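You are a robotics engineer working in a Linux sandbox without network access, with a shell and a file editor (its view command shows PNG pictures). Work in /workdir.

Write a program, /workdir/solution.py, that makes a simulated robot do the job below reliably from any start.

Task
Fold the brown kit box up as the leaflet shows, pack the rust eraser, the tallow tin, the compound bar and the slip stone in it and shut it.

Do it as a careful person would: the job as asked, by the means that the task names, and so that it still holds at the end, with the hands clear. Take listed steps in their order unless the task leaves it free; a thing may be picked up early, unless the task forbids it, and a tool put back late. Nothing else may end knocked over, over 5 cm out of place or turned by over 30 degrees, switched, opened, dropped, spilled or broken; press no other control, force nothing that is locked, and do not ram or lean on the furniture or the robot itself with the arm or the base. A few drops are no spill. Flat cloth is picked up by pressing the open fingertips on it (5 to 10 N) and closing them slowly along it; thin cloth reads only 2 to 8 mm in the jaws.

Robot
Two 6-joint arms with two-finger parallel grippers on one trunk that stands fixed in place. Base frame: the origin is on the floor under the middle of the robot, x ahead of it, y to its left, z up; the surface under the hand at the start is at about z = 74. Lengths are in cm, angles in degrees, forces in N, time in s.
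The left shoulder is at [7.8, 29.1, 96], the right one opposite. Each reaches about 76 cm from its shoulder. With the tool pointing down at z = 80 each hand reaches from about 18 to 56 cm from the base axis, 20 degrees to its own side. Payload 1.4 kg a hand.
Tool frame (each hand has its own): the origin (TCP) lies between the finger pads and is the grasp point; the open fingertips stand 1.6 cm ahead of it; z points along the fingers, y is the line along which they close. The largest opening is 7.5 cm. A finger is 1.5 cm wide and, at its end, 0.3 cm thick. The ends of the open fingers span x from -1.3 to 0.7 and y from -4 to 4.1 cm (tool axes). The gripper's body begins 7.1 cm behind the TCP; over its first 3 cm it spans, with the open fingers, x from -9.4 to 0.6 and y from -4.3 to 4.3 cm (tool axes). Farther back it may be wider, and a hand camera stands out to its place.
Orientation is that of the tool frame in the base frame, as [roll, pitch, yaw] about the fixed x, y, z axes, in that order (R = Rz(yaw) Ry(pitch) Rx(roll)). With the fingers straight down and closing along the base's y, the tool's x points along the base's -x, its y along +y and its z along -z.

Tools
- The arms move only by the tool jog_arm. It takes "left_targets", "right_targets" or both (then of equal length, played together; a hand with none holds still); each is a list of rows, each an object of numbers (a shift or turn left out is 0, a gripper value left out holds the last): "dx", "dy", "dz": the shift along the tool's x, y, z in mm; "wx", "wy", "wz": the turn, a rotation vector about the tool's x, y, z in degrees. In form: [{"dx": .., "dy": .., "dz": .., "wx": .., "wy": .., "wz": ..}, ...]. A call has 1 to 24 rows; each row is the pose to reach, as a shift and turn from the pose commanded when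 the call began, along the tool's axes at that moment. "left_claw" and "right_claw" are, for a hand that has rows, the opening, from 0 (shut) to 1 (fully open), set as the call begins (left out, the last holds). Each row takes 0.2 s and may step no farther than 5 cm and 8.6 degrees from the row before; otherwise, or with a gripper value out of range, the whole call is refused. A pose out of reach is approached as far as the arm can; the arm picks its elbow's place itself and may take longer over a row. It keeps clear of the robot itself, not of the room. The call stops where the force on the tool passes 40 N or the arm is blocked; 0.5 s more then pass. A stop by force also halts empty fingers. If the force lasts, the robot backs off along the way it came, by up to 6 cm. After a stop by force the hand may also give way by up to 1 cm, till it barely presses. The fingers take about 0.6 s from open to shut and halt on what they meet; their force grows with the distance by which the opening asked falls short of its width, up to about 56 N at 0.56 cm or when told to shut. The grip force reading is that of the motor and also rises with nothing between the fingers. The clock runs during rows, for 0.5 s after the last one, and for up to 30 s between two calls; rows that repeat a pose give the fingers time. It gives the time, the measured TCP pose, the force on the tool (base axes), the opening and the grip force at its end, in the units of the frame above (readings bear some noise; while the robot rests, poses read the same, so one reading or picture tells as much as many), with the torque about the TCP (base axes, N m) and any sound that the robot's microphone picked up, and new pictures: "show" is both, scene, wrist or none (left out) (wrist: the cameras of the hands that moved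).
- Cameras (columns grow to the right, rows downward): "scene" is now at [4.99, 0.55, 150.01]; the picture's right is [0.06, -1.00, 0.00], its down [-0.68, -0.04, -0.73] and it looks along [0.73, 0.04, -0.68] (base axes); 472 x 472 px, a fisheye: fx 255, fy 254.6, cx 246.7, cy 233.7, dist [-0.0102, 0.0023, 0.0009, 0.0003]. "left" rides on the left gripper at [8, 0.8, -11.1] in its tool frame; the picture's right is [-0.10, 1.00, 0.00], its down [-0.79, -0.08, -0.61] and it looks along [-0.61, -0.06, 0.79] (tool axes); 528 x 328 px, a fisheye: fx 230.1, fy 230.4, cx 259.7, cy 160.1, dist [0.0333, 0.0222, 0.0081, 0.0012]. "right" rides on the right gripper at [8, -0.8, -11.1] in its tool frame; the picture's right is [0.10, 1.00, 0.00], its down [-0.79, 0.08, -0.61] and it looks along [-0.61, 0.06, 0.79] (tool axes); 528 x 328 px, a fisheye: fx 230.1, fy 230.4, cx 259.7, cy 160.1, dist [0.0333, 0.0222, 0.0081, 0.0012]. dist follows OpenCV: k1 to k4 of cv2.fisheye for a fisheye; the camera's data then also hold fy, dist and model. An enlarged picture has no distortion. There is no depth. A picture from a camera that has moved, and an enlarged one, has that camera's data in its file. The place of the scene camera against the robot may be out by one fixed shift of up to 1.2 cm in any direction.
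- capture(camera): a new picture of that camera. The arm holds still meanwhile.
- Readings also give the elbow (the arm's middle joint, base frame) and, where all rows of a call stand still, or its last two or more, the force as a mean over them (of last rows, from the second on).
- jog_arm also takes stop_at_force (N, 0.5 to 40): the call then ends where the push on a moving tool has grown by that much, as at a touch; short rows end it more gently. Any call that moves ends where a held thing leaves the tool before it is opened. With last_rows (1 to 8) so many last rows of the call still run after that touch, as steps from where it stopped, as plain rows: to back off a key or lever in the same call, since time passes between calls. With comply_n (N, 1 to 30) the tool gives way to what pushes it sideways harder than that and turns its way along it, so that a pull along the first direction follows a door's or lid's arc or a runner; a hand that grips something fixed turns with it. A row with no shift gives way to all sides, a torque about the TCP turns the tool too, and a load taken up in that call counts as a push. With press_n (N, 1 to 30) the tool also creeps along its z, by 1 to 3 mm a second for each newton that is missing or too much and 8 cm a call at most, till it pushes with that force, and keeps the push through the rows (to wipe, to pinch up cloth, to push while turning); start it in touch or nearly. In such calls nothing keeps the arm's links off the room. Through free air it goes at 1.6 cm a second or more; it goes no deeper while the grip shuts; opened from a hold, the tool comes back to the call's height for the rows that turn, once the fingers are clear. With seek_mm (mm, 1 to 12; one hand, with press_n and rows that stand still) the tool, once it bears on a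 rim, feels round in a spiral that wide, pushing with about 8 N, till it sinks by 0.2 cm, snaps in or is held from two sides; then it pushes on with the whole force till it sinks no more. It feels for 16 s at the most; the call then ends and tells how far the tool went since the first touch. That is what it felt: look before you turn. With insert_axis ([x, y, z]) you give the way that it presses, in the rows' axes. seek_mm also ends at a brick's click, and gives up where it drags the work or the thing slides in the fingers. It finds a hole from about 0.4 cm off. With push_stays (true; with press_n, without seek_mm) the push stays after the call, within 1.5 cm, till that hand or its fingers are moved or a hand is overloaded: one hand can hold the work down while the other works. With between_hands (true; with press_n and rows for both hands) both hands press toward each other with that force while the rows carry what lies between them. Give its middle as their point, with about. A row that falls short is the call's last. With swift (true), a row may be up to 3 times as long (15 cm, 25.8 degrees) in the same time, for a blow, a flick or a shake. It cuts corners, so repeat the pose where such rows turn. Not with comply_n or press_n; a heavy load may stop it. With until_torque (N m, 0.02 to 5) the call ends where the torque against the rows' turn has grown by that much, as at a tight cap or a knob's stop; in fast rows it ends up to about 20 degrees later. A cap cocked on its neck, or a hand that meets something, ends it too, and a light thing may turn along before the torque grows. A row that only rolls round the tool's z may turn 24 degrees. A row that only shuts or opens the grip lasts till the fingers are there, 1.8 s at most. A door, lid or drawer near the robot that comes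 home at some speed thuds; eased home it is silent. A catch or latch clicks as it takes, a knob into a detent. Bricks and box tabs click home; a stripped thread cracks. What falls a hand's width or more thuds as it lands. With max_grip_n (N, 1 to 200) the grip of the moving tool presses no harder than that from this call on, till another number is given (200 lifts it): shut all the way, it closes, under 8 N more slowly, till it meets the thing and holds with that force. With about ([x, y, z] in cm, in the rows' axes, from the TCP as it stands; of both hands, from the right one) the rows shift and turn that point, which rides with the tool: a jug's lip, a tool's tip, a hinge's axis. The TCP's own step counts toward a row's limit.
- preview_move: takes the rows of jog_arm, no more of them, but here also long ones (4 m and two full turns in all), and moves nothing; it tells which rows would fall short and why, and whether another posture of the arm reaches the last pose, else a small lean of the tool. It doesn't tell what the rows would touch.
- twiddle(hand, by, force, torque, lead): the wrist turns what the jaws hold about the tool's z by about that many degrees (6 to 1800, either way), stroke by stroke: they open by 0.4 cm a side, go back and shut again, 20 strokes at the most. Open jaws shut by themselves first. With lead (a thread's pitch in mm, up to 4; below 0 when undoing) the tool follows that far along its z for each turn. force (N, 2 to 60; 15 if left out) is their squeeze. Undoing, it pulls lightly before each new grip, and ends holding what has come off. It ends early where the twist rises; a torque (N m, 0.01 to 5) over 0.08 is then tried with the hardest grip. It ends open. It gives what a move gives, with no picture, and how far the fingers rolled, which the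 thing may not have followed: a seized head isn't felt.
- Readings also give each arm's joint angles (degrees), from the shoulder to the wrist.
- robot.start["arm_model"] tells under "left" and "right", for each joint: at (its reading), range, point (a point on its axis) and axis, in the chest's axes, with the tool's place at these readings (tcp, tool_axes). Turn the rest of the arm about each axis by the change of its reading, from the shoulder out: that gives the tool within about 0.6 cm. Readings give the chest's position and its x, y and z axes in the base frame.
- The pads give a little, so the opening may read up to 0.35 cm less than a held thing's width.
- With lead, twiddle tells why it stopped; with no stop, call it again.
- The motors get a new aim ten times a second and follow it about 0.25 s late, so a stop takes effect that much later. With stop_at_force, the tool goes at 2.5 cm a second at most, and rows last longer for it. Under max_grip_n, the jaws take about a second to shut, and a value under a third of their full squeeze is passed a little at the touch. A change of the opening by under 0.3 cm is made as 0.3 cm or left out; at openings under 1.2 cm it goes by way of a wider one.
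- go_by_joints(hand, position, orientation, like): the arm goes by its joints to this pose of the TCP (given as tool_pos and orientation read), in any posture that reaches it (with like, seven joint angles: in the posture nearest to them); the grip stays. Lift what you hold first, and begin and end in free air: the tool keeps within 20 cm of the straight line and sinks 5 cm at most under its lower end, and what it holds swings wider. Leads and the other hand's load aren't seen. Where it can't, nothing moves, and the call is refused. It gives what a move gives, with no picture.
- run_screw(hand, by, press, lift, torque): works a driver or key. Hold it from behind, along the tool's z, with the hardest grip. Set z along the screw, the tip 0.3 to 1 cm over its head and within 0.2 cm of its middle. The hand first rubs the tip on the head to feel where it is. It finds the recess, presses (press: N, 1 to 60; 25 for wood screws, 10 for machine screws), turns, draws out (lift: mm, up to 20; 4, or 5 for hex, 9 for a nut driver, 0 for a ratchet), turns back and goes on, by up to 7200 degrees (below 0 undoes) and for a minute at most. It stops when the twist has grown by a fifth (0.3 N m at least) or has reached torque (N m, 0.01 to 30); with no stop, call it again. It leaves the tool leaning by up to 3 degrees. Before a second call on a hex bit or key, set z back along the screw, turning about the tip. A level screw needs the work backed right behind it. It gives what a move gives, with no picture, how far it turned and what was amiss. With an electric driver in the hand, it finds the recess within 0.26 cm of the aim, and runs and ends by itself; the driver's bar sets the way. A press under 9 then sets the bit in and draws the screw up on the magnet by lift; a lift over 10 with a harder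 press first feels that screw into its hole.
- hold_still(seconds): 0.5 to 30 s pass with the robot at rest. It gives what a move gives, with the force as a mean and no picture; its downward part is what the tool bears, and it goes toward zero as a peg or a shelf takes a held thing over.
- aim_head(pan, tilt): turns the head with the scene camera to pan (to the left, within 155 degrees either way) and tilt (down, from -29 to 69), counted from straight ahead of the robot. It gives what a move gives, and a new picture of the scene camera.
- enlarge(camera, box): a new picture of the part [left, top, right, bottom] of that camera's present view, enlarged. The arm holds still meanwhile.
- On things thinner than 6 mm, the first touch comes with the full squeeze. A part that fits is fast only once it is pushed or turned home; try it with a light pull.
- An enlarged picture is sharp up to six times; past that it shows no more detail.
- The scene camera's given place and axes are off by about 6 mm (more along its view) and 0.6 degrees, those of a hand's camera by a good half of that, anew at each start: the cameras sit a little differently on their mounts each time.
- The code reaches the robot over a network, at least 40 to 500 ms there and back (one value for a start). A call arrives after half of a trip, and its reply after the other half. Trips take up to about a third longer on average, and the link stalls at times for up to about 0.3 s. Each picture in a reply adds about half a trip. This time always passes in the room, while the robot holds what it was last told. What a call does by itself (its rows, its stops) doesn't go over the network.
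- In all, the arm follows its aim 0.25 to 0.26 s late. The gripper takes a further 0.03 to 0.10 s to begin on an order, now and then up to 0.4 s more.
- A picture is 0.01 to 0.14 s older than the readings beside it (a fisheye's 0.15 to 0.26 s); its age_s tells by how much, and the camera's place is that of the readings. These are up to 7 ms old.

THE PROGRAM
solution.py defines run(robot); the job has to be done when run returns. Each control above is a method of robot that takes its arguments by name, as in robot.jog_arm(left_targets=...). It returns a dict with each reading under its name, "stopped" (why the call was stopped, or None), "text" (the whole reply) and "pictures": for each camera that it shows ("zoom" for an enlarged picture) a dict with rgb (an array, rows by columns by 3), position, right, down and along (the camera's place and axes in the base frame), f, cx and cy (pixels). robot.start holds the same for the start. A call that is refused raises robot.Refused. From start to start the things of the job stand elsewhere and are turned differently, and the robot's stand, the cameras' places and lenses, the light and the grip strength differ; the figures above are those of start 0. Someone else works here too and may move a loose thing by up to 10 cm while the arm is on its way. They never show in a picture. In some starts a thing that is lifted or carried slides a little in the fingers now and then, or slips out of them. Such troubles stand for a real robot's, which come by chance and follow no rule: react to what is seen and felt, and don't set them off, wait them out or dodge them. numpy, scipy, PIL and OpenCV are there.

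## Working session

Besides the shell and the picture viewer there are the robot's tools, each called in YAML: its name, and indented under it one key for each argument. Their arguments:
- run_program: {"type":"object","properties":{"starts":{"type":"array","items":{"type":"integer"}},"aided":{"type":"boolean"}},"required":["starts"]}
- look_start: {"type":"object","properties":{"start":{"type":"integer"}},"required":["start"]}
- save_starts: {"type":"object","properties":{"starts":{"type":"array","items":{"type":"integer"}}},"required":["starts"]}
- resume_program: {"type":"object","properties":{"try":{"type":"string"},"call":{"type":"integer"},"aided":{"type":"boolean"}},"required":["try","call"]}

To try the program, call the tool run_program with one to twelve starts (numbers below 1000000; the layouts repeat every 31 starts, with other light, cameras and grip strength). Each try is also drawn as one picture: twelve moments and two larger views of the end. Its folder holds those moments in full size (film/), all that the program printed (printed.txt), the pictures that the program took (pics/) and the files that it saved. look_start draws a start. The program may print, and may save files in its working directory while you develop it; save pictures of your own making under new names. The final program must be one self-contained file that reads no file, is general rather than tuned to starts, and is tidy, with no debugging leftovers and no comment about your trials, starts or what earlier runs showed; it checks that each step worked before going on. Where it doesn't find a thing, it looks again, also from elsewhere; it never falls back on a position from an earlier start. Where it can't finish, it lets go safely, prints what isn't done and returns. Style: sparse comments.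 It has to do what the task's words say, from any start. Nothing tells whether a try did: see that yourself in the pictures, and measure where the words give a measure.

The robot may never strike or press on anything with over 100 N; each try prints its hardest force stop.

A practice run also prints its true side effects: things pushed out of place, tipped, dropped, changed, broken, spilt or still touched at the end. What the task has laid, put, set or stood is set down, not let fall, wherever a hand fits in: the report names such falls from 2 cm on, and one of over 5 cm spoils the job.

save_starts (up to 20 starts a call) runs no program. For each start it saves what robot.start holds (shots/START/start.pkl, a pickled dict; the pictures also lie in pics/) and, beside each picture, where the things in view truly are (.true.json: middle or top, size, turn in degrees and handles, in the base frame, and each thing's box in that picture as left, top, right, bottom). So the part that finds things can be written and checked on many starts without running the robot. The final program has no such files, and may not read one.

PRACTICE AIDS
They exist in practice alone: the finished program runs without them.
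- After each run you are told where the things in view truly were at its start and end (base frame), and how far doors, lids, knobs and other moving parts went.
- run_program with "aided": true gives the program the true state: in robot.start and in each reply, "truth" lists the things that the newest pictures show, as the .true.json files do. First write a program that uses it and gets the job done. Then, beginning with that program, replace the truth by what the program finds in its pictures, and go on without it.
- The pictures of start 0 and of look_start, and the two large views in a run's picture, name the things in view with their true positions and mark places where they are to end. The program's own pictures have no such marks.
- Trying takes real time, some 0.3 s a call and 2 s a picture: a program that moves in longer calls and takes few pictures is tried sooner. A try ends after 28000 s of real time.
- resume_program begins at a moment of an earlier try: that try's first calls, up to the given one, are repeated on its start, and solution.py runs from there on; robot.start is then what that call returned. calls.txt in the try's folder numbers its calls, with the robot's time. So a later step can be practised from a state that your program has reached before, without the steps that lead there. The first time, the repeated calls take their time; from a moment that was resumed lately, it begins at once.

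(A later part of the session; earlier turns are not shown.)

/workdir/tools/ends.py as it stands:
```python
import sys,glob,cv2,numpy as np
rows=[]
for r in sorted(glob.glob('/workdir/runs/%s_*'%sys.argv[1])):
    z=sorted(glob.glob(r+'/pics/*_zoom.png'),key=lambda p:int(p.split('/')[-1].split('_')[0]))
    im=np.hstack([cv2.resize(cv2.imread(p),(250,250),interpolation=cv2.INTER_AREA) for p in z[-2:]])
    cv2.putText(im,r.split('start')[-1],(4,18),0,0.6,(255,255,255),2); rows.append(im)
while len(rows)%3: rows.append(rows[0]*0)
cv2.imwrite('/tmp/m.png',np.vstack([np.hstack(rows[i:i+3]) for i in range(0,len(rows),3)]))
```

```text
truly, at the start (base frame, cm): brown kit box middle [34.8, -0.3, 74.1], turned 9.0 degrees; rust eraser middle [34.5, 34.3, 75.3], turned -98.0 degrees; brown kit box inside top [34.8, -0.1, 74.3], turned 9.0 degrees; tallow tin middle [31.3, -32.4, 75.0], turned -39.0 degrees; compound bar middle [55.2, 24.4, 75.0], turned 129.0 degrees; slip stone middle [53.0, -26.5, 74.9], turned -17.0 degrees; brown kit box back wall middle [33.1, 11.0, 74.1], turned to -0.0 degrees (shut 90.0, open 0.0); brown kit box lid middle [31.4, 21.8, 74.2], turned to 0.0 degrees (shut 90.0, open 0.0); brown kit box left front ear middle [24.3, -13.3, 74.2], turned to -0.0 degrees (shut 90.0, open 0.0); brown kit box left back ear middle [20.8, 9.0, 74.1], turned to 0.0 degrees (shut 90.0, open 0.0); brown kit box left side middle [22.5, -2.2, 74.1], turned to -0.0 degrees (shut 90.0, open 0.0); brown kit box left lid wing middle [20.2, 20.4, 74.2], turned to 0.0 degrees (shut 90.0, open 0.0); brown kit box front wall middle [36.5, -11.6, 74.1], turned to -0.0 degrees (shut 90.0, open 0.0); brown kit box right back ear middle [45.4, 12.7, 74.1], turned to 0.0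 degrees (shut 90.0, open 0.0); brown kit box wall top middle [37.0, -14.6, 74.1], turned to 0.0 degrees (shut 90.0, open 0.0); brown kit box right lid wing middle [42.6, 23.9, 74.2], turned to 0.0 degrees (shut 90.0, open 0.0)
truly, at the end (base frame, cm): brown kit box middle [42.6, -6.6, 74.1], turned -1.0 degrees; compound bar middle [38.7, -3.1, 75.3], turned 180.0 degrees; brown kit box wall top middle [42.5, -15.0, 79.7], turned to 81.2 degrees (shut 90.0, open 0.0); brown kit box front wall middle [42.5, -15.3, 76.9], turned to 89.6 degrees (shut 90.0, open 0.0); brown kit box inner wall middle [42.5, -14.6, 77.0], turned to 98.0 degrees (shut 90.0, open 0.0); brown kit box lid flap middle [42.5, -14.1, 76.7], turned to 85.6 degrees (shut 90.0, open 0.0); brown kit box left side middle [32.9, -6.5, 76.9], turned to 89.7 degrees (shut 90.0, open 0.0); brown kit box left lid wing middle [33.6, -6.1, 77.2], turned to 95.3 degrees (shut 90.0, open 0.0); brown kit box lid middle [42.6, -5.9, 79.3], turned to 94.3 degrees (shut 90.0, open 0.0); brown kit box left back ear middle [35.9, 1.8, 76.9], turned to 90.0 degrees (shut 90.0, open 0.0); post cap middle [36.9, 70.0, 74.8], turned -90.0 degrees; brown kit box back wall middle [42.7, 2.1, 76.9], turned to 87.9 degrees (shut 90.0, open 0.0); brown kit box right lid wing middle [51.4, -6.3, 77.2], turned to 98.5 degrees (shut 90.0, open 0.0); post cap middle [42.1, 70.0, 74.8], turned -90.0 degrees; brown kit box right side middle [52.2, -6.7, 76.9], turned to 89.7 degrees (shut 90.0, open 0.0)
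truly, parts that move: brown kit box back wall turns from 90 (shut) to 0 (open) degrees: -0 at the start, -2.4 to 90.5 on the way, 87.9 at the end; brown kit box lid turns from 90 (shut) to 0 (open) degrees: 0 at the start, -0.5 to 94.3 on the way, 94.3 at the end; brown kit box left front ear turns from 90 (shut) to 0 (open) degrees: -0 at the start, -28.9 to 168.4 on the way, 89.6 at the end; brown kit box left back ear turns from 90 (shut) to 0 (open) degrees: 0 at the start, -28.8 to 168.2 on the way, 90 at the end; brown kit box left side turns from 90 (shut) to 0 (open) degrees: -0 at the start, -0 to 147.1 on the way, 89.7 at the end; brown kit box left lid wing turns from 90 (shut) to 0 (open) degrees: 0 at the start, 0 to 165.4 on the way, 95.3 at the end; brown kit box front wall turns from 90 (shut) to 0 (open) degrees: -0 at the start, -0.1 to 90.6 on the way, 89.6 at the end; brown kit box right back ear turns from 90 (shut) to 0 (open) degrees: 0 at the start, -27.9 to 167.5 on the way, 90 at the end
The box is folded, packed and shut.

start 822: the program ran to its end; ended at 1201 s after 543 calls; force stops 0; side effects: none; picture: runs/097_start822/film.png
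truly, at the start (base frame, cm): brown kit box middle [44.9, -9.4, 74.1], turned 14.0 degrees; rust eraser middle [48.0, 36.6, 75.0], turned 96.0 degrees; brown kit box inside top [44.9, -9.2, 74.3], turned 14.0 degrees; tallow tin middle [52.6, -48.2, 75.0], turned 98.0 degrees; compound bar middle [51.4, 23.7, 75.2], turned -68.0 degrees; slip stone middle [53.5, -56.7, 74.9], turned -174.0 degrees; brown kit box left front ear middle [35.6, -23.3, 74.1], turned to 0.0 degrees (shut 90.0, open 0.0); brown kit box left side middle [32.9, -12.3, 74.1], turned to -0.0 degrees (shut 90.0, open 0.0); post cap middle [36.5, 60.0, 74.8], turned -90.0 degrees; brown kit box lid flap middle [37.0, 22.5, 74.1], turned to 0.0 degrees (shut 90.0, open 0.0); brown kit box front wall middle [47.7, -20.4, 74.1], turned to -0.0 degrees (shut 90.0, open 0.0); brown kit box wall top middle [48.4, -23.4, 74.1], turned to 0.0 degrees (shut 90.0, open 0.0); post cap middle [41.7, 60.0, 74.8], turned -90.0 degrees; brown kit box inner wall middle [49.1, -26.4, 74.1], turned to 0.0 degrees (shut 90.0, open 0.0); post cap middle [46.9, 60.0, 74.8], turned -90.0 degrees; brown kit box left back ear middle [30.2, -1.4, 74.1], turned to 0.0 degrees (shut 90.0, open 0.0)
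truly, at the end (base frame, cm): brown kit box middle [40.0, -6.6, 74.1], turned -2.0 degrees; compound bar middle [36.2, -3.2, 75.3], turned -3.0 degrees; brown kit box wall top middle [39.7, -14.9, 79.7], turned to 80.8 degrees (shut 90.0, open 0.0); brown kit box front wall middle [39.7, -15.2, 76.9], turned to 89.6 degrees (shut 90.0, open 0.0); brown kit box inner wall middle [39.7, -14.5, 77.1], turned to 98.3 degrees (shut 90.0, open 0.0); brown kit box lid flap middle [39.7, -14.1, 76.7], turned to 85.4 degrees (shut 90.0, open 0.0); post cap middle [36.5, 60.0, 74.8], turned -90.0 degrees; post cap middle [41.7, 60.0, 74.8], turned -90.0 degrees; post cap middle [46.9, 60.0, 74.8], turned -90.0 degrees; brown kit box left side middle [30.3, -6.2, 76.9], turned to 89.7 degrees (shut 90.0, open 0.0); brown kit box left lid wing middle [31.0, -5.8, 77.2], turned to 95.8 degrees (shut 90.0, open 0.0); brown kit box lid middle [40.0, -5.9, 79.3], turned to 94.4 degrees (shut 90.0, open 0.0); brown kit box left back ear middle [33.6, 2.0, 76.9], turned to 89.9 degrees (shut 90.0, open 0.0); post cap middle [52.1, 60.0, 74.8], turned -90.0 degrees; brown kit box back wall middle [40.3, 2.2, 76.9], turned to 87.9 degrees (shut 90.0, open 0.0); brown kit box right lid wing middle [48.9, -6.5, 77.2], turned to 97.8 degrees (shut 90.0, open 0.0)
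truly, parts that move: brown kit box left front ear turns from 90 (shut) to 0 (open) degrees: 0 at the start, -23.8 to 167.2 on the way, 89.6 at the end; brown kit box left side turns from 90 (shut) to 0 (open) degrees: -0 at the start, -0.5 to 144.8 on the way, 89.7 at the end; brown kit box lid flap turns from 90 (shut) to 0 (open) degrees: 0 at the start, 0 to 120.5 on the way, 85.4 at the end; brown kit box front wall turns from 90 (shut) to 0 (open) degrees: -0 at the start, -0 to 90.6 on the way, 89.6 at the end; brown kit box wall top turns from 90 (shut) to 0 (open) degrees: 0 at the start, 0 to 98 on the way, 80.8 at the end; brown kit box inner wall turns from 90 (shut) to 0 (open) degrees: 0 at the start, 0 to 108.8 on the way, 98.3 at the end; brown kit box left back ear turns from 90 (shut) to 0 (open) degrees: 0 at the start, -23.8 to 167.8 on the way, 89.9 at the end; brown kit box lid turns from 90 (shut) to 0 (open) degrees: -0 at the start, -0.6 to 94.4 on the way, 94.4 at the end
The box is folded, packed and shut.

start 823: the program ran to its end; ended at 1204 s after 571 calls; force stops 0; side effects: none; picture: runs/097_start823/film.png
truly, at the start (base frame, cm): brown kit box middle [34.8, -7.3, 74.1], turned -23.0 degrees; rust eraser middle [26.0, 37.6, 75.0], turned 39.0 degrees; brown kit box inside top [34.8, -7.1, 74.3], turned -23.0 degrees; tallow tin middle [27.3, -38.6, 75.0], turned -131.0 degrees; compound bar middle [29.9, 24.7, 75.2], turned 160.0 degrees; slip stone middle [46.6, -40.8, 74.9], turned -89.0 degrees; brown kit box left back ear middle [27.6, 7.9, 74.1], turned to 0.0 degrees (shut 90.0, open 0.0); brown kit box left lid wing middle [33.0, 18.0, 74.1], turned to -0.0 degrees (shut 90.0, open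 0.0); brown kit box back wall middle [39.1, 3.3, 74.1], turned to 0.0 degrees (shut 90.0, open 0.0); brown kit box lid middle [43.3, 13.3, 74.1], turned to -0.0 degrees (shut 90.0, open 0.0); brown kit box left side middle [23.3, -2.5, 74.1], turned to -0.0 degrees (shut 90.0, open 0.0); brown kit box inner wall middle [28.0, -23.5, 74.1], turned to 0.0 degrees (shut 90.0, open 0.0); brown kit box wall top middle [29.2, -20.7, 74.1], turned to 0.0 degrees (shut 90.0, open 0.0); brown kit box lid flap middle [47.3, 23.0, 74.1], turned to 0.0 degrees (shut 90.0, open 0.0); brown kit box front wall middle [30.4, -17.8, 74.1], turned to -0.0 degrees (shut 90.0, open 0.0); brown kit box right front ear middle [41.9, -22.4, 74.1], turned to 0.0 degrees (shut 90.0, open 0.0)
truly, at the end (base frame, cm): brown kit box middle [40.2, -6.1, 74.1], turned 0.0 degrees; rust eraser middle [36.3, -2.7, 75.3], turned 1.0 degrees; brown kit box wall top middle [40.2, -14.4, 79.7], turned to 80.3 degrees (shut 90.0, open 0.0); brown kit box front wall middle [40.2, -14.7, 76.9], turned to 89.6 degrees (shut 90.0, open 0.0); brown kit box inner wall middle [40.2, -14.0, 77.1], turned to 98.9 degrees (shut 90.0, open 0.0); brown kit box lid flap middle [40.2, -13.6, 76.7], turned to 85.4 degrees (shut 90.0, open 0.0); post cap middle [26.5, 65.0, 74.8], turned -90.0 degrees; brown kit box left side middle [30.6, -6.1, 76.9], turned to 89.7 degrees (shut 90.0, open 0.0); brown kit box left lid wing middle [31.3, -5.6, 77.2], turned to 96.3 degrees (shut 90.0, open 0.0); brown kit box lid middle [40.2, -5.4, 79.3], turned to 94.5 degrees (shut 90.0, open 0.0); post cap middle [42.1, 65.0, 74.8], turned -90.0 degrees; brown kit box left back ear middle [33.5, 2.3, 76.9], turned to 89.5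 degrees (shut 90.0, open 0.0); light puck middle [48.5, 65.0, 75.4], turned -90.0 degrees; brown kit box back wall middle [40.2, 2.7, 76.9], turned to 87.9 degrees (shut 90.0, open 0.0); brown kit box right lid wing middle [49.2, -5.6, 77.2], turned to 96.3 degrees (shut 90.0, open 0.0); brown kit box right side middle [49.9, -6.0, 76.9], turned to 89.7 degrees (shut 90.0, open 0.0)
truly, parts that move: brown kit box left back ear turns from 90 (shut) to 0 (open) degrees: 0 at the start, -68.1 to 166.4 on the way, 89.5 at the end; brown kit box left lid wing turns from 90 (shut) to 0 (open) degrees: -0 at the start, -0 to 169.6 on the way, 96.3 at the end; brown kit box back wall turns from 90 (shut) to 0 (open) degrees: 0 at the start, -4.6 to 90.4 on the way, 87.9 at the end; brown kit box lid turns from 90 (shut) to 0 (open) degrees: -0 at the start, -0.5 to 94.5 on the way, 94.5 at the end; brown kit box left side turns from 90 (shut) to 0 (open) degrees: -0 at the start, -0 to 157.8 on the way, 89.7 at the end; brown kit box inner wall turns from 90 (shut) to 0 (open) degrees: 0 at the start, 0 to 111.5 on the way, 98.9 at the end; brown kit box wall top turns from 90 (shut) to 0 (open) degrees: 0 at the start, 0 to 98.2 on the way, 80.3 at the end; brown kit box lid flap turns from 90 (shut) to 0 (open) degrees: 0 at the start, -0.1 to 111.5 on the way, 85.4 at the end
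The box is folded, packed and shut.
```

```bash
cd /workdir; python3 tools/ends.py 097
```

```text
(no output)
```

View /tmp/m.png

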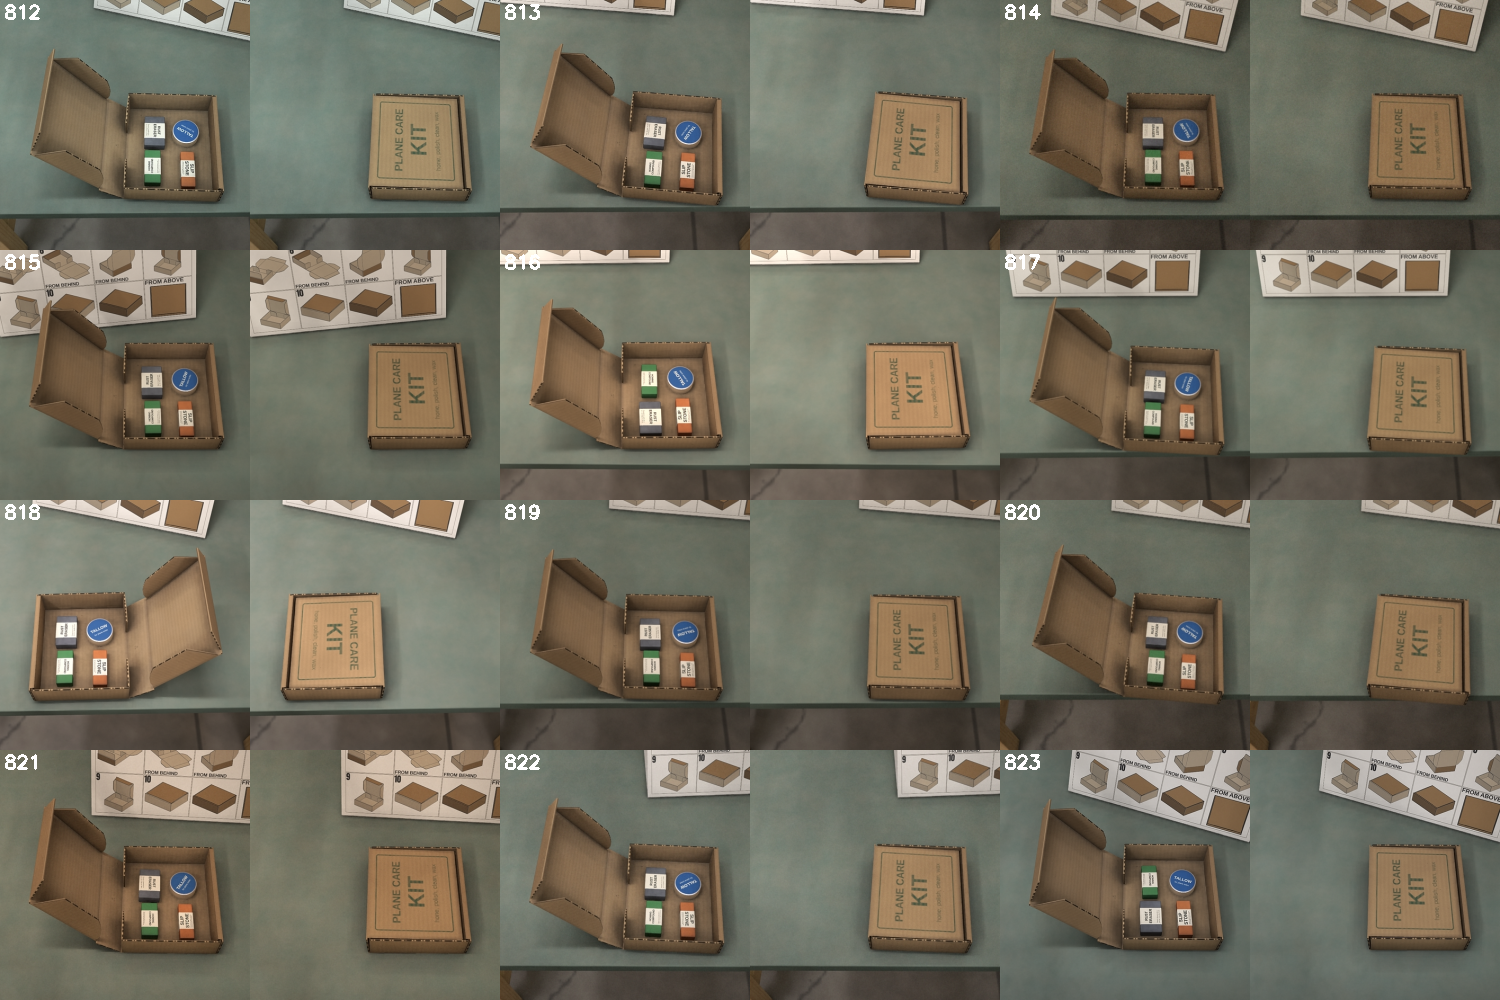

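run_program:
  starts: [824,825,826,827,828,829,830]

```text
start 824: the program ran to its end; ended at 1062 s after 487 calls; force stops 0; side effects: none; picture: runs/098_start824/film.png
truly, at the start (base frame, cm): brown kit box middle [48.2, 9.7, 74.2], turned 156.0 degrees; rust eraser middle [47.2, 40.4, 75.0], turned -179.0 degrees; brown kit box inside top [48.2, 9.6, 74.3], turned 156.0 degrees; tallow tin middle [41.2, -29.1, 75.0], turned 85.0 degrees; compound bar middle [56.8, 36.1, 75.0], turned 127.0 degrees; slip stone middle [45.0, -36.5, 74.9], turned -151.0 degrees; brown kit box right lid wing middle [28.6, -6.3, 74.2], turned to 0.0 degrees (shut 90.0, open 0.0); brown kit box right side middle [36.9, 14.8, 74.2], turned to -0.0 degrees (shut 90.0, open 0.0); brown kit box lid middle [39.1, -10.6, 74.2], turned to 0.1 degrees (shut 90.0, open 0.0); brown kit box lid flap middle [34.8, -20.2, 74.1], turned to -0.0 degrees (shut 90.0, open 0.0); brown kit box right back ear middle [32.3, 4.5, 74.2], turned to -0.0 degrees (shut 90.0, open 0.0); brown kit box right front ear middle [41.6, 25.1, 74.2], turned to 0.0 degrees (shut 90.0, open 0.0); brown kit box back wall middle [43.5, -0.7, 74.2], turned to -0.1 degrees (shut 90.0, open 0.0); brown kit box left lid wing middle [49.2, -15.6, 74.2], turned to -0.0 degrees (shut 90.0, open 0.0); brown kit box front wall middle [52.9, 20.1, 74.2], turned to 0.0 degrees (shut 90.0, open 0.0); brown kit box wall top middle [54.2, 22.9, 74.2], turned to -0.0 degrees (shut 90.0, open 0.0)
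truly, at the end (base frame, cm): brown kit box middle [39.8, 4.8, 74.1], turned -179.0 degrees; rust eraser middle [43.4, 8.3, 75.3], turned -179.0 degrees; brown kit box inside top [39.8, 4.7, 74.3], turned -179.0 degrees; tallow tin middle [43.3, 1.5, 75.3], turned 83.0 degrees; compound bar middle [34.6, 8.4, 75.3], turned 179.0 degrees; slip stone middle [35.6, 1.4, 75.2], turned -180.0 degrees; brown kit box wall top middle [39.7, 13.2, 79.7], turned to 80.6 degrees (shut 90.0, open 0.0); brown kit box right front ear middle [33.0, 13.1, 76.9], turned to 89.6 degrees (shut 90.0, open 0.0); brown kit box front wall middle [39.7, 13.5, 76.9], turned to 89.6 degrees (shut 90.0, open 0.0); brown kit box inner wall middle [39.7, 12.8, 77.1], turned to 98.6 degrees (shut 90.0, open 0.0); brown kit box lid flap middle [39.7, 12.4, 76.7], turned to 85.5 degrees (shut 90.0, open 0.0); brown kit box right side middle [30.1, 4.7, 76.9], turned to 89.7 degrees (shut 90.0, open 0.0); brown kit box right lid wing middle [30.8, 4.3, 77.2], turned to 94.8 degrees (shut 90.0, open 0.0); brown kit box lid middle [39.8, 4.1, 79.3], turned to 94.3 degrees (shut 90.0, open 0.0); brown kit box right back ear middle [33.2, -3.6, 76.9], turned to 89.9 degrees (shut 90.0, open 0.0); brown kit box back wall middle [39.9, -3.9, 76.9], turned to 88.0 degrees (shut 90.0, open 0.0)
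truly, parts that move: brown kit box right lid wing turns from 90 (shut) to 0 (open) degrees: 0 at the start, 0 to 166.5 on the way, 94.8 at the end; brown kit box right side turns from 90 (shut) to 0 (open) degrees: -0 at the start, -2.1 to 154.4 on the way, 89.7 at the end; brown kit box lid turns from 90 (shut) to 0 (open) degrees: 0.1 at the start, -0.5 to 94.3 on the way, 94.3 at the end; brown kit box lid flap turns from 90 (shut) to 0 (open) degrees: -0 at the start, -0.1 to 116.6 on the way, 85.5 at the end; brown kit box right back ear turns from 90 (shut) to 0 (open) degrees: -0 at the start, -57 to 167.3 on the way, 89.9 at the end; brown kit box right front ear turns from 90 (shut) to 0 (open) degrees: 0 at the start, -57 to 167 on the way, 89.6 at the end; brown kit box back wall turns from 90 (shut) to 0 (open) degrees: -0.1 at the start, -2.3 to 90.4 on the way, 88 at the end; brown kit box left lid wing turns from 90 (shut) to 0 (open) degrees: -0 at the start, -0 to 172 on the way, 97.2 at the end
The box is folded, packed and shut.

start 825: the program ran to its end; ended at 1227 s after 508 calls; force stops 0; side effects: none; picture: runs/098_start825/film.png
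truly, at the start (base frame, cm): brown kit box middle [40.4, 10.0, 74.1], turned 10.0 degrees; rust eraser middle [48.8, 43.5, 75.2], turned 46.0 degrees; brown kit box inside top [40.3, 10.2, 74.3], turned 10.0 degrees; tallow tin middle [54.4, -23.8, 75.0], turned 98.0 degrees; compound bar middle [31.3, 41.4, 75.3], turned 11.0 degrees; slip stone middle [27.7, -35.7, 74.9], turned 76.0 degrees; brown kit box back wall middle [38.4, 21.3, 74.2], turned to 0.0 degrees (shut 90.0, open 0.0); brown kit box left back ear middle [26.2, 19.0, 74.1], turned to 0.0 degrees (shut 90.0, open 0.0); brown kit box left front ear middle [30.0, -3.2, 74.1], turned to 0.0 degrees (shut 90.0, open 0.0); brown kit box lid middle [36.6, 32.0, 74.1], turned to -0.0 degrees (shut 90.0, open 0.0); brown kit box left side middle [28.1, 7.9, 74.1], turned to 0.0 degrees (shut 90.0, open 0.0); brown kit box left lid wing middle [25.3, 30.4, 74.1], turned to 0.0 degrees (shut 90.0, open 0.0); brown kit box right back ear middle [50.7, 23.2, 74.2], turned to 0.0 degrees (shut 90.0, open 0.0); brown kit box right side middle [52.6, 12.1, 74.2], turned to -0.0 degrees (shut 90.0, open 0.0); brown kit box right lid wing middle [47.7, 34.3, 74.1], turned to -0.0 degrees (shut 90.0, open 0.0); brown kit box wall top middle [42.8, -4.3, 74.1], turned to 0.0 degrees (shut 90.0, open 0.0)
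truly, at the end (base frame, cm): brown kit box middle [43.2, -6.0, 74.1], turned 1.0 degrees; rust eraser middle [39.3, -2.7, 75.3], turned 1.0 degrees; brown kit box wall top middle [43.3, -14.4, 79.7], turned to 81.4 degrees (shut 90.0, open 0.0); brown kit box front wall middle [43.3, -14.7, 76.9], turned to 89.6 degrees (shut 90.0, open 0.0); brown kit box inner wall middle [43.3, -14.0, 77.0], turned to 97.8 degrees (shut 90.0, open 0.0); brown kit box lid flap middle [43.3, -13.5, 76.7], turned to 85.4 degrees (shut 90.0, open 0.0); brown kit box left side middle [33.5, -6.1, 76.9], turned to 89.7 degrees (shut 90.0, open 0.0); brown kit box left lid wing middle [34.2, -5.7, 77.2], turned to 95.2 degrees (shut 90.0, open 0.0); brown kit box lid middle [43.2, -5.3, 79.3], turned to 94.4 degrees (shut 90.0, open 0.0); brown kit box left back ear middle [36.4, 2.2, 76.9], turned to 89.9 degrees (shut 90.0, open 0.0); brown kit box back wall middle [43.1, 2.8, 76.9], turned to 87.9 degrees (shut 90.0, open 0.0); brown kit box right lid wing middle [52.1, -5.5, 77.2], turned to 97.8 degrees (shut 90.0, open 0.0); brown kit box right side middle [52.9, -5.9, 76.9], turned to 89.7 degrees (shut 90.0, open 0.0)
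truly, parts that move: brown kit box back wall turns from 90 (shut) to 0 (open) degrees: 0 at the start, -6.8 to 90.5 on the way, 87.9 at the end; brown kit box left back ear turns from 90 (shut) to 0 (open) degrees: 0 at the start, -27.9 to 167.8 on the way, 89.9 at the end; brown kit box left front ear turns from 90 (shut) to 0 (open) degrees: 0 at the start, -27.9 to 167.4 on the way, 89.6 at the end; brown kit box lid turns from 90 (shut) to 0 (open) degrees: -0 at the start, -0.6 to 94.4 on the way, 94.4 at the end; brown kit box left side turns from 90 (shut) to 0 (open) degrees: 0 at the start, 0 to 146.7 on the way, 89.7 at the end; brown kit box left lid wing turns from 90 (shut) to 0 (open) degrees: 0 at the start, 0 to 167.4 on the way, 95.2 at the end; brown kit box right back ear turns from 90 (shut) to 0 (open) degrees: 0 at the start, -27.4 to 167.2 on the way, 89.9 at the end; brown kit box right side turns from 90 (shut) to 0 (open) degrees: -0 at the start, -0 to 146.2 on the way, 89.7 at the end
The box is folded, packed and shut.

start 826: the program ran to its end; ended at 1035 s after 473 calls; force stops 0; side effects: none; picture: runs/098_start826/film.png
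truly, at the start (base frame, cm): brown kit box middle [44.7, -13.9, 74.2], turned -157.0 degrees; rust eraser middle [31.1, 32.8, 75.0], turned -101.0 degrees; brown kit box inside top [44.8, -14.0, 74.3], turned -157.0 degrees; tallow tin middle [30.4, -51.0, 75.0], turned 41.0 degrees; compound bar middle [49.1, 29.2, 75.0], turned -21.0 degrees; slip stone middle [28.7, -32.1, 74.9], turned 17.0 degrees; brown kit box right side middle [33.3, -18.8, 74.2], turned to -0.0 degrees (shut 90.0, open 0.0); brown kit box right back ear middle [37.8, -29.2, 74.2], turned to -0.0 degrees (shut 90.0, open 0.0); brown kit box inner wall middle [37.7, 2.2, 74.2], turned to 0.0 degrees (shut 90.0, open 0.0); brown kit box right front ear middle [28.9, -8.5, 74.2], turned to 0.0 degrees (shut 90.0, open 0.0); brown kit box wall top middle [38.9, -0.6, 74.2], turned to -0.0 degrees (shut 90.0, open 0.0); brown kit box right lid wing middle [43.3, -39.2, 74.2], turned to -0.0 degrees (shut 90.0, open 0.0); brown kit box back wall middle [49.3, -24.4, 74.2], turned to -0.1 degrees (shut 90.0, open 0.0); brown kit box front wall middle [40.2, -3.4, 74.2], turned to 0.0 degrees (shut 90.0, open 0.0); brown kit box lid middle [53.6, -34.4, 74.2], turned to 0.1 degrees (shut 90.0, open 0.0); brown kit box left front ear middle [51.6, 1.4, 74.2], turned to 0.0 degrees (shut 90.0, open 0.0)
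truly, at the end (base frame, cm): brown kit box middle [41.9, 5.0, 74.1], turned -179.0 degrees; rust eraser middle [45.7, 8.4, 75.3], turned -178.0 degrees; brown kit box inside top [41.9, 4.8, 74.3], turned -179.0 degrees; tallow tin middle [45.5, 1.6, 75.3], turned 83.0 degrees; compound bar middle [37.9, 8.1, 75.3], turned 1.0 degrees; brown kit box wall top middle [41.7, 13.3, 79.7], turned to 80.6 degrees (shut 90.0, open 0.0); brown kit box right front ear middle [35.0, 13.2, 76.9], turned to 89.6 degrees (shut 90.0, open 0.0); brown kit box front wall middle [41.7, 13.6, 76.9], turned to 89.6 degrees (shut 90.0, open 0.0); brown kit box inner wall middle [41.7, 12.9, 77.1], turned to 98.6 degrees (shut 90.0, open 0.0); brown kit box lid flap middle [41.7, 12.5, 76.7], turned to 85.4 degrees (shut 90.0, open 0.0); post cap middle [31.5, 60.0, 74.8], turned -90.0 degrees; post cap middle [36.7, 60.0, 74.8], turned -90.0 degrees; post cap middle [41.9, 60.0, 74.8], turned -90.0 degrees; brown kit box right side middle [32.2, 4.8, 76.9], turned to 89.7 degrees (shut 90.0, open 0.0); brown kit box right lid wing middle [32.8, 4.4, 77.2], turned to 93.3 degrees (shut 90.0, open 0.0); post cap middle [47.1, 60.0, 74.8], turned -90.0 degrees
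truly, parts that move: brown kit box right side turns from 90 (shut) to 0 (open) degrees: -0 at the start, -0 to 154.3 on the way, 89.7 at the end; brown kit box right back ear turns from 90 (shut) to 0 (open) degrees: -0 at the start, -56.4 to 167 on the way, 89.5 at the end; brown kit box inner wall turns from 90 (shut) to 0 (open) degrees: 0 at the start, 0 to 109.8 on the way, 98.6 at the end; brown kit box right front ear turns from 90 (shut) to 0 (open) degrees: 0 at the start, -56.5 to 167.7 on the way, 89.6 at the end; brown kit box wall top turns from 90 (shut) to 0 (open) degrees: -0 at the start, -0 to 98.2 on the way, 80.6 at the end; brown kit box right lid wing turns from 90 (shut) to 0 (open) degrees: -0 at the start, -0 to 165.7 on the way, 93.3 at the end; brown kit box back wall turns from 90 (shut) to 0 (open) degrees: -0.1 at the start, -5 to 90.4 on the way, 87.9 at the end; brown kit box front wall turns from 90 (shut) to 0 (open) degrees: 0 at the start, -0.1 to 90.5 on the way, 89.6 at the end
The box is folded, packed and shut.

start 827: the program ran to its end; ended at 1172 s after 528 calls; force stops 0; side effects: none; picture: runs/098_start827/film.png
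truly, at the start (base frame, cm): brown kit box middle [50.2, -5.4, 74.1], turned 34.0 degrees; rust eraser middle [39.5, 26.4, 75.3], turned 58.0 degrees; brown kit box inside top [50.1, -5.2, 74.3], turned 34.0 degrees; tallow tin middle [42.5, -43.4, 75.0], turned 48.0 degrees; compound bar middle [58.7, 32.0, 75.0], turned 121.0 degrees; slip stone middle [56.3, -40.2, 74.9], turned 161.0 degrees; brown kit box left side middle [39.9, -12.3, 74.1], turned to -0.0 degrees (shut 90.0, open 0.0); brown kit box left front ear middle [46.2, -21.6, 74.2], turned to -0.0 degrees (shut 90.0, open 0.0); brown kit box left lid wing middle [28.2, 7.1, 74.1], turned to -0.0 degrees (shut 90.0, open 0.0); brown kit box left back ear middle [33.6, -2.9, 74.1], turned to 0.0 degrees (shut 90.0, open 0.0); brown kit box lid middle [37.8, 13.2, 74.1], turned to -0.0 degrees (shut 90.0, open 0.0); brown kit box front wall middle [56.6, -14.9, 74.1], turned to -0.0 degrees (shut 90.0, open 0.0); brown kit box lid flap middle [31.9, 21.8, 74.1], turned to -0.0 degrees (shut 90.0, open 0.0); brown kit box wall top middle [58.3, -17.4, 74.1], turned to 0.0 degrees (shut 90.0, open 0.0); brown kit box inner wall middle [60.0, -19.9, 74.1], turned to 0.0 degrees (shut 90.0, open 0.0); brown kit box back wall middle [43.8, 4.1, 74.1], turned to 0.0 degrees (shut 90.0, open 0.0)
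truly, at the end (base frame, cm): brown kit box middle [42.7, -6.2, 74.1], turned -1.0 degrees; compound bar middle [38.2, -2.9, 75.3], turned 180.0 degrees; brown kit box wall top middle [42.6, -14.5, 79.7], turned to 80.6 degrees (shut 90.0, open 0.0); brown kit box front wall middle [42.6, -14.9, 76.9], turned to 89.6 degrees (shut 90.0, open 0.0); brown kit box inner wall middle [42.6, -14.2, 77.1], turned to 98.5 degrees (shut 90.0, open 0.0); brown kit box lid flap middle [42.6, -13.7, 76.7], turned to 85.4 degrees (shut 90.0, open 0.0); brown kit box left side middle [33.0, -6.1, 76.9], turned to 89.7 degrees (shut 90.0, open 0.0); brown kit box left lid wing middle [33.7, -5.7, 77.2], turned to 96.6 degrees (shut 90.0, open 0.0); brown kit box lid middle [42.7, -5.5, 79.3], turned to 94.4 degrees (shut 90.0, open 0.0); post cap middle [41.5, 65.0, 74.8], turned -90.0 degrees; brown kit box left back ear middle [36.0, 2.2, 76.9], turned to 89.5 degrees (shut 90.0, open 0.0); post cap middle [46.7, 65.0, 74.8], turned -90.0 degrees; brown kit box back wall middle [42.8, 2.6, 76.9], turned to 87.9 degrees (shut 90.0, open 0.0); post cap middle [51.9, 65.0, 74.8], turned -90.0 degrees; brown kit box right lid wing middle [51.6, -5.8, 77.2], turned to 97.8 degrees (shut 90.0, open 0.0); brown kit box right side middle [52.3, -6.3, 76.9], turned to 89.7 degrees (shut 90.0, open 0.0)
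truly, parts that move: brown kit box left side turns from 90 (shut) to 0 (open) degrees: -0 at the start, -1.4 to 158.9 on the way, 89.7 at the end; brown kit box left front ear turns from 90 (shut) to 0 (open) degrees: -0 at the start, -71.8 to 166.5 on the way, 89.6 at the end; brown kit box left lid wing turns from 90 (shut) to 0 (open) degrees: -0 at the start, -0 to 170.8 on the way, 96.6 at the end; brown kit box left back ear turns from 90 (shut) to 0 (open) degrees: 0 at the start, -71.7 to 168.7 on the way, 89.5 at the end; brown kit box lid turns from 90 (shut) to 0 (open) degrees: -0 at the start, -0.6 to 94.5 on the way, 94.4 at the end; brown kit box front wall turns from 90 (shut) to 0 (open) degrees: -0 at the start, -0 to 90.5 on the way, 89.6 at the end; brown kit box lid flap turns from 90 (shut) to 0 (open) degrees: -0 at the start, -0 to 118.1 on the way, 85.4 at the end; brown kit box wall top turns from 90 (shut) to 0 (open) degrees: 0 at the start, 0 to 98.1 on the way, 80.6 at the end
The box is folded, packed and shut.

start 828: the program ran to its end; ended at 1154 s after 515 calls; force stops 0; side effects: none; picture: runs/098_start828/film.png
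truly, at the start (base frame, cm): brown kit box middle [46.3, -2.6, 74.2], turned -5.0 degrees; rust eraser middle [51.2, 39.7, 75.0], turned 73.0 degrees; brown kit box inside top [46.3, -2.4, 74.3], turned -5.0 degrees; tallow tin middle [51.2, -33.7, 75.0], turned -35.0 degrees; compound bar middle [57.7, 50.6, 75.0], turned 124.0 degrees; slip stone middle [56.0, -24.7, 74.9], turned 56.0 degrees; brown kit box left front ear middle [32.9, -12.6, 74.2], turned to 0.0 degrees (shut 90.0, open 0.0); brown kit box left side middle [33.9, -1.4, 74.2], turned to -0.0 degrees (shut 90.0, open 0.0); brown kit box front wall middle [45.2, -14.0, 74.2], turned to 0.0 degrees (shut 90.0, open 0.0); brown kit box wall top middle [44.9, -17.0, 74.2], turned to -0.0 degrees (shut 90.0, open 0.0); brown kit box inner wall middle [44.7, -20.1, 74.2], turned to 0.0 degrees (shut 90.0, open 0.0); brown kit box left back ear middle [35.0, 9.8, 74.2], turned to -0.0 degrees (shut 90.0, open 0.0); brown kit box left lid wing middle [37.1, 21.1, 74.2], turned to -0.0 degrees (shut 90.0, open 0.0); brown kit box back wall middle [47.4, 8.8, 74.2], turned to -0.1 degrees (shut 90.0, open 0.0); brown kit box lid middle [48.4, 19.6, 74.2], turned to 0.1 degrees (shut 90.0, open 0.0); brown kit box right front ear middle [57.6, -15.0, 74.2], turned to 0.0 degrees (shut 90.0, open 0.0)
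truly, at the end (base frame, cm): brown kit box middle [39.3, -4.9, 74.1], turned -3.0 degrees; compound bar middle [35.2, -1.1, 75.3], turned -3.0 degrees; brown kit box wall top middle [38.8, -13.2, 79.7], turned to 80.7 degrees (shut 90.0, open 0.0); brown kit box front wall middle [38.8, -13.6, 76.9], turned to 89.6 degrees (shut 90.0, open 0.0); brown kit box inner wall middle [38.8, -12.9, 77.1], turned to 98.5 degrees (shut 90.0, open 0.0); brown kit box lid flap middle [38.8, -12.4, 76.7], turned to 85.4 degrees (shut 90.0, open 0.0); brown kit box lid middle [39.3, -4.2, 79.3], turned to 94.5 degrees (shut 90.0, open 0.0); brown kit box left side middle [29.6, -4.4, 76.9], turned to 89.7 degrees (shut 90.0, open 0.0); brown kit box left lid wing middle [30.3, -4.0, 77.2], turned to 95.4 degrees (shut 90.0, open 0.0); brown kit box left back ear middle [33.0, 3.8, 76.9], turned to 89.5 degrees (shut 90.0, open 0.0); brown kit box back wall middle [39.8, 3.8, 76.9], turned to 87.9 degrees (shut 90.0, open 0.0); brown kit box right lid wing middle [48.2, -5.0, 77.2], turned to 96.2 degrees (shut 90.0, open 0.0); brown kit box right side middle [48.9, -5.5, 76.9], turned to 89.7 degrees (shut 90.0, open 0.0)
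truly, parts that move: brown kit box left front ear turns from 90 (shut) to 0 (open) degrees: 0 at the start, -27.9 to 167.3 on the way, 89.6 at the end; brown kit box left side turns from 90 (shut) to 0 (open) degrees: -0 at the start, -1.1 to 146.8 on the way, 89.7 at the end; brown kit box front wall turns from 90 (shut) to 0 (open) degrees: 0 at the start, 0 to 90.6 on the way, 89.6 at the end; brown kit box wall top turns from 90 (shut) to 0 (open) degrees: -0 at the start, -0 to 97.5 on the way, 80.7 at the end; brown kit box inner wall turns from 90 (shut) to 0 (open) degrees: 0 at the start, 0 to 110 on the way, 98.5 at the end; brown kit box left back ear turns from 90 (shut) to 0 (open) degrees: -0 at the start, -27.9 to 170.1 on the way, 89.5 at the end; brown kit box left lid wing turns from 90 (shut) to 0 (open) degrees: -0 at the start, -0 to 168.1 on the way, 95.4 at the end; brown kit box back wall turns from 90 (shut) to 0 (open) degrees: -0.1 at the start, -4.9 to 90.4 on the way, 87.9 at the end
The box is folded, packed and shut.

start 829: the program ran to its end; ended at 1529 s after 626 calls; force stops 0; side effects: none; picture: runs/098_start829/film.png
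truly, at the start (base frame, cm): brown kit box middle [31.2, 0.9, 74.1], turned 0.0 degrees; rust eraser middle [47.7, 39.1, 75.0], turned 89.0 degrees; brown kit box inside top [31.2, 1.1, 74.3], turned 0.0 degrees; tallow tin middle [30.3, -30.5, 75.0], turned 103.0 degrees; compound bar middle [40.0, 46.4, 75.0], turned -150.0 degrees; slip stone middle [49.5, -24.9, 74.9], turned 87.0 degrees; brown kit box front wall middle [31.1, -10.5, 74.1], turned to -0.0 degrees (shut 90.0, open 0.0); brown kit box back wall middle [31.3, 12.3, 74.1], turned to -0.0 degrees (shut 90.0, open 0.0); brown kit box lid middle [31.3, 23.2, 74.1], turned to 0.0 degrees (shut 90.0, open 0.0); brown kit box wall top middle [31.1, -13.6, 74.1], turned to -0.0 degrees (shut 90.0, open 0.0); brown kit box left front ear middle [18.7, -10.3, 74.1], turned to -0.0 degrees (shut 90.0, open 0.0); brown kit box right back ear middle [43.7, 12.1, 74.1], turned to 0.0 degrees (shut 90.0, open 0.0); brown kit box right lid wing middle [42.7, 23.5, 74.1], turned to 0.0 degrees (shut 90.0, open 0.0); brown kit box left side middle [18.8, 1.0, 74.1], turned to 0.0 degrees (shut 90.0, open 0.0); brown kit box inner wall middle [31.0, -16.7, 74.1], turned to -0.0 degrees (shut 90.0, open 0.0); brown kit box right front ear middle [43.5, -10.4, 74.1], turned to -0.0 degrees (shut 90.0, open 0.0)
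truly, at the end (base frame, cm): brown kit box middle [37.8, -6.8, 74.1], turned -2.0 degrees; compound bar middle [33.7, -3.4, 75.3], turned 177.0 degrees; brown kit box wall top middle [37.5, -15.1, 79.7], turned to 80.6 degrees (shut 90.0, open 0.0); brown kit box front wall middle [37.5, -15.5, 76.9], turned to 89.6 degrees (shut 90.0, open 0.0); brown kit box inner wall middle [37.5, -14.7, 77.1], turned to 98.5 degrees (shut 90.0, open 0.0); brown kit box lid flap middle [37.6, -14.3, 76.7], turned to 85.6 degrees (shut 90.0, open 0.0); brown kit box lid middle [37.8, -6.1, 79.3], turned to 94.3 degrees (shut 90.0, open 0.0); brown kit box left side middle [28.2, -6.4, 76.9], turned to 89.7 degrees (shut 90.0, open 0.0); brown kit box left lid wing middle [28.9, -6.0, 77.2], turned to 96.5 degrees (shut 90.0, open 0.0); brown kit box left back ear middle [31.4, 1.8, 76.9], turned to 90.1 degrees (shut 90.0, open 0.0); brown kit box right lid wing middle [46.7, -6.7, 77.2], turned to 98.7 degrees (shut 90.0, open 0.0); brown kit box back wall middle [38.1, 2.0, 76.9], turned to 88.0 degrees (shut 90.0, open 0.0); brown kit box right side middle [47.5, -7.1, 76.9], turned to 89.7 degrees (shut 90.0, open 0.0)
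truly, parts that move: brown kit box front wall turns from 90 (shut) to 0 (open) degrees: -0 at the start, -0.1 to 90.6 on the way, 89.6 at the end; brown kit box back wall turns from 90 (shut) to 0 (open) degrees: -0 at the start, -3.7 to 90.5 on the way, 88 at the end; brown kit box lid turns from 90 (shut) to 0 (open) degrees: 0 at the start, -0.6 to 94.3 on the way, 94.3 at the end; brown kit box wall top turns from 90 (shut) to 0 (open) degrees: -0 at the start, -0 to 97.7 on the way, 80.6 at the end; brown kit box left front ear turns from 90 (shut) to 0 (open) degrees: -0 at the start, -42.6 to 166.4 on the way, 89.6 at the end; brown kit box right back ear turns from 90 (shut) to 0 (open) degrees: 0 at the start, -27.9 to 163.3 on the way, 90 at the end; brown kit box right lid wing turns from 90 (shut) to 0 (open) degrees: 0 at the start, 0 to 172 on the way, 98.7 at the end; brown kit box left side turns from 90 (shut) to 0 (open) degrees: 0 at the start, 0 to 150.4 on the way, 89.7 at the end
The box is folded, packed and shut.

start 830: the program ran to its end; ended at 1138 s after 540 calls; force stops 0; side effects: none; picture: runs/098_start830/film.png
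truly, at the start (base frame, cm): brown kit box middle [54.5, -6.9, 74.1], turned 35.0 degrees; rust eraser middle [56.6, 38.8, 75.0], turned 177.0 degrees; brown kit box inside top [54.4, -6.8, 74.3], turned 35.0 degrees; tallow tin middle [43.2, -37.4, 75.0], turned 18.0 degrees; compound bar middle [49.8, 49.7, 75.0], turned 130.0 degrees; slip stone middle [53.9, -31.9, 74.9], turned -163.0 degrees; brown kit box left side middle [44.3, -14.0, 74.1], turned to 0.0 degrees (shut 90.0, open 0.0); brown kit box left back ear middle [37.9, -4.7, 74.1], turned to 0.0 degrees (shut 90.0, open 0.0); brown kit box left front ear middle [50.8, -23.2, 74.1], turned to -0.0 degrees (shut 90.0, open 0.0); brown kit box left lid wing middle [32.3, 5.3, 74.1], turned to 0.0 degrees (shut 90.0, open 0.0); brown kit box back wall middle [48.0, 2.5, 74.1], turned to -0.0 degrees (shut 90.0, open 0.0); brown kit box front wall middle [61.0, -16.3, 74.1], turned to -0.0 degrees (shut 90.0, open 0.0); brown kit box wall top middle [62.8, -18.8, 74.1], turned to -0.0 degrees (shut 90.0, open 0.0); brown kit box lid middle [41.8, 11.5, 74.1], turned to -0.0 degrees (shut 90.0, open 0.0); brown kit box inner wall middle [64.5, -21.3, 74.1], turned to -0.0 degrees (shut 90.0, open 0.0); brown kit box lid flap middle [35.9, 20.0, 74.1], turned to 0.0 degrees (shut 90.0, open 0.0)
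truly, at the end (base frame, cm): brown kit box middle [43.6, -4.9, 74.1], turned -2.0 degrees; compound bar middle [39.8, -1.4, 75.3], turned 180.0 degrees; brown kit box wall top middle [43.3, -13.3, 79.7], turned to 80.5 degrees (shut 90.0, open 0.0); brown kit box front wall middle [43.3, -13.6, 76.9], turned to 89.6 degrees (shut 90.0, open 0.0); brown kit box inner wall middle [43.4, -12.9, 77.1], turned to 98.6 degrees (shut 90.0, open 0.0); brown kit box lid flap middle [43.4, -12.4, 76.7], turned to 85.4 degrees (shut 90.0, open 0.0); brown kit box left side middle [33.9, -4.7, 76.9], turned to 89.7 degrees (shut 90.0, open 0.0); brown kit box left lid wing middle [34.5, -4.2, 77.2], turned to 94.0 degrees (shut 90.0, open 0.0); brown kit box lid middle [43.6, -4.2, 79.3], turned to 94.5 degrees (shut 90.0, open 0.0); brown kit box left back ear middle [37.1, 3.6, 76.9], turned to 89.5 degrees (shut 90.0, open 0.0); brown kit box back wall middle [43.8, 3.8, 76.9], turned to 87.9 degrees (shut 90.0, open 0.0); brown kit box right lid wing middle [52.5, -4.7, 77.2], turned to 97.1 degrees (shut 90.0, open 0.0); brown kit box right side middle [53.2, -5.2, 76.9], turned to 89.7 degrees (shut 90.0, open 0.0)
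truly, parts that move: brown kit box left side turns from 90 (shut) to 0 (open) degrees: 0 at the start, -1.9 to 146.7 on the way, 89.7 at the end; brown kit box left back ear turns from 90 (shut) to 0 (open) degrees: 0 at the start, -27.9 to 164.7 on the way, 89.5 at the end; brown kit box left front ear turns from 90 (shut) to 0 (open) degrees: -0 at the start, -27.9 to 168 on the way, 89.6 at the end; brown kit box left lid wing turns from 90 (shut) to 0 (open) degrees: 0 at the start, -2.6 to 163.5 on the way, 94 at the end; brown kit box back wall turns from 90 (shut) to 0 (open) degrees: -0 at the start, -4.8 to 90.5 on the way, 87.9 at the end; brown kit box front wall turns from 90 (shut) to 0 (open) degrees: -0 at the start, -0 to 90.8 on the way, 89.6 at the end; brown kit box wall top turns from 90 (shut) to 0 (open) degrees: -0 at the start, -0 to 97.9 on the way, 80.5 at the end; brown kit box lid turns from 90 (shut) to 0 (open) degrees: -0 at the start, -0.7 to 94.5 on the way, 94.5 at the end
The box is folded, packed and shut.
```

```bash
cd /workdir; python3 tools/ends.py 098; cmp solution.py runs/096_start800/solution.py && cmp solution.py runs/098_start830/solution.py && echo same; grep -nE "open\(|pickle|truth|imread|imwrite|print\(|#D|^import|^from" solution.py | cut -c1-130; grep -n "# " solution.py | cut -c1-150
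```

```text
same
1:import numpy as np
2:import cv2
3:from scipy.ndimage import binary_fill_holes
4:from scipy.optimize import least_squares
5:from scipy.spatial.transform import Rotation as Rot
733:    def footprint(self, pose):
744:        free = green | cv2.dilate(self.footprint(self.box.pose), np.ones((5, 5)))
869:        on_card = cv2.dilate(self.footprint(self.box.pose), np.ones((5, 5)))[self.cell(thing.place)]
920:        swept = self.footprint(B.pose)
923:                swept |= self.footprint(lying(*(B.middle[:2] + k * (vec(x, y) - B.middle[:2])), B.yaw * (1 - k), B.lid))
1545:            print('Stopped: %s. Not done: %s.' % (trouble, ', '.join(name for name, _ in steps[i:])))
1549:                print('The hands may not be clear: %s.' % trouble)
1551:    print('The box is folded, packed and shut.')
7:# Lengths are in cm, angles in degrees, forces in N. A pose is (place, axes).
11:TIP = np.array([-0.25, 0., 1.6])            # middle of the fingertips, tool frame
13:JOINTS = [0, 1, 3, 4, 5, 6]                 # the third joint is fixed
14:STIFFNESS = np.radians([8000, 8000, 8000, 1000, 1000, 1000])    # N cm per degree
15:FRICTION = np.array([45., 55., 80., 10., 10., 7.])              # N cm
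16:SPARE = np.array([(4, -4), (4, -4), (38, -4), (4, -4), (4, -4), (4, -4)])   # off the joints' ends, and the elbow bent
128:        self.lead = 9.2                     # much farther ahead of the hand, a command counts as blocked
230:# The blank, laid flat: u runs across it, v from the front wall to the lid, from the middle of the base.
231:SIDE, END, WALL = 9.64, 8.66, 5.52          # the base's creases and the walls' height
351:        # The colour cast is taken from the table, the only green that fills much of a picture.
```

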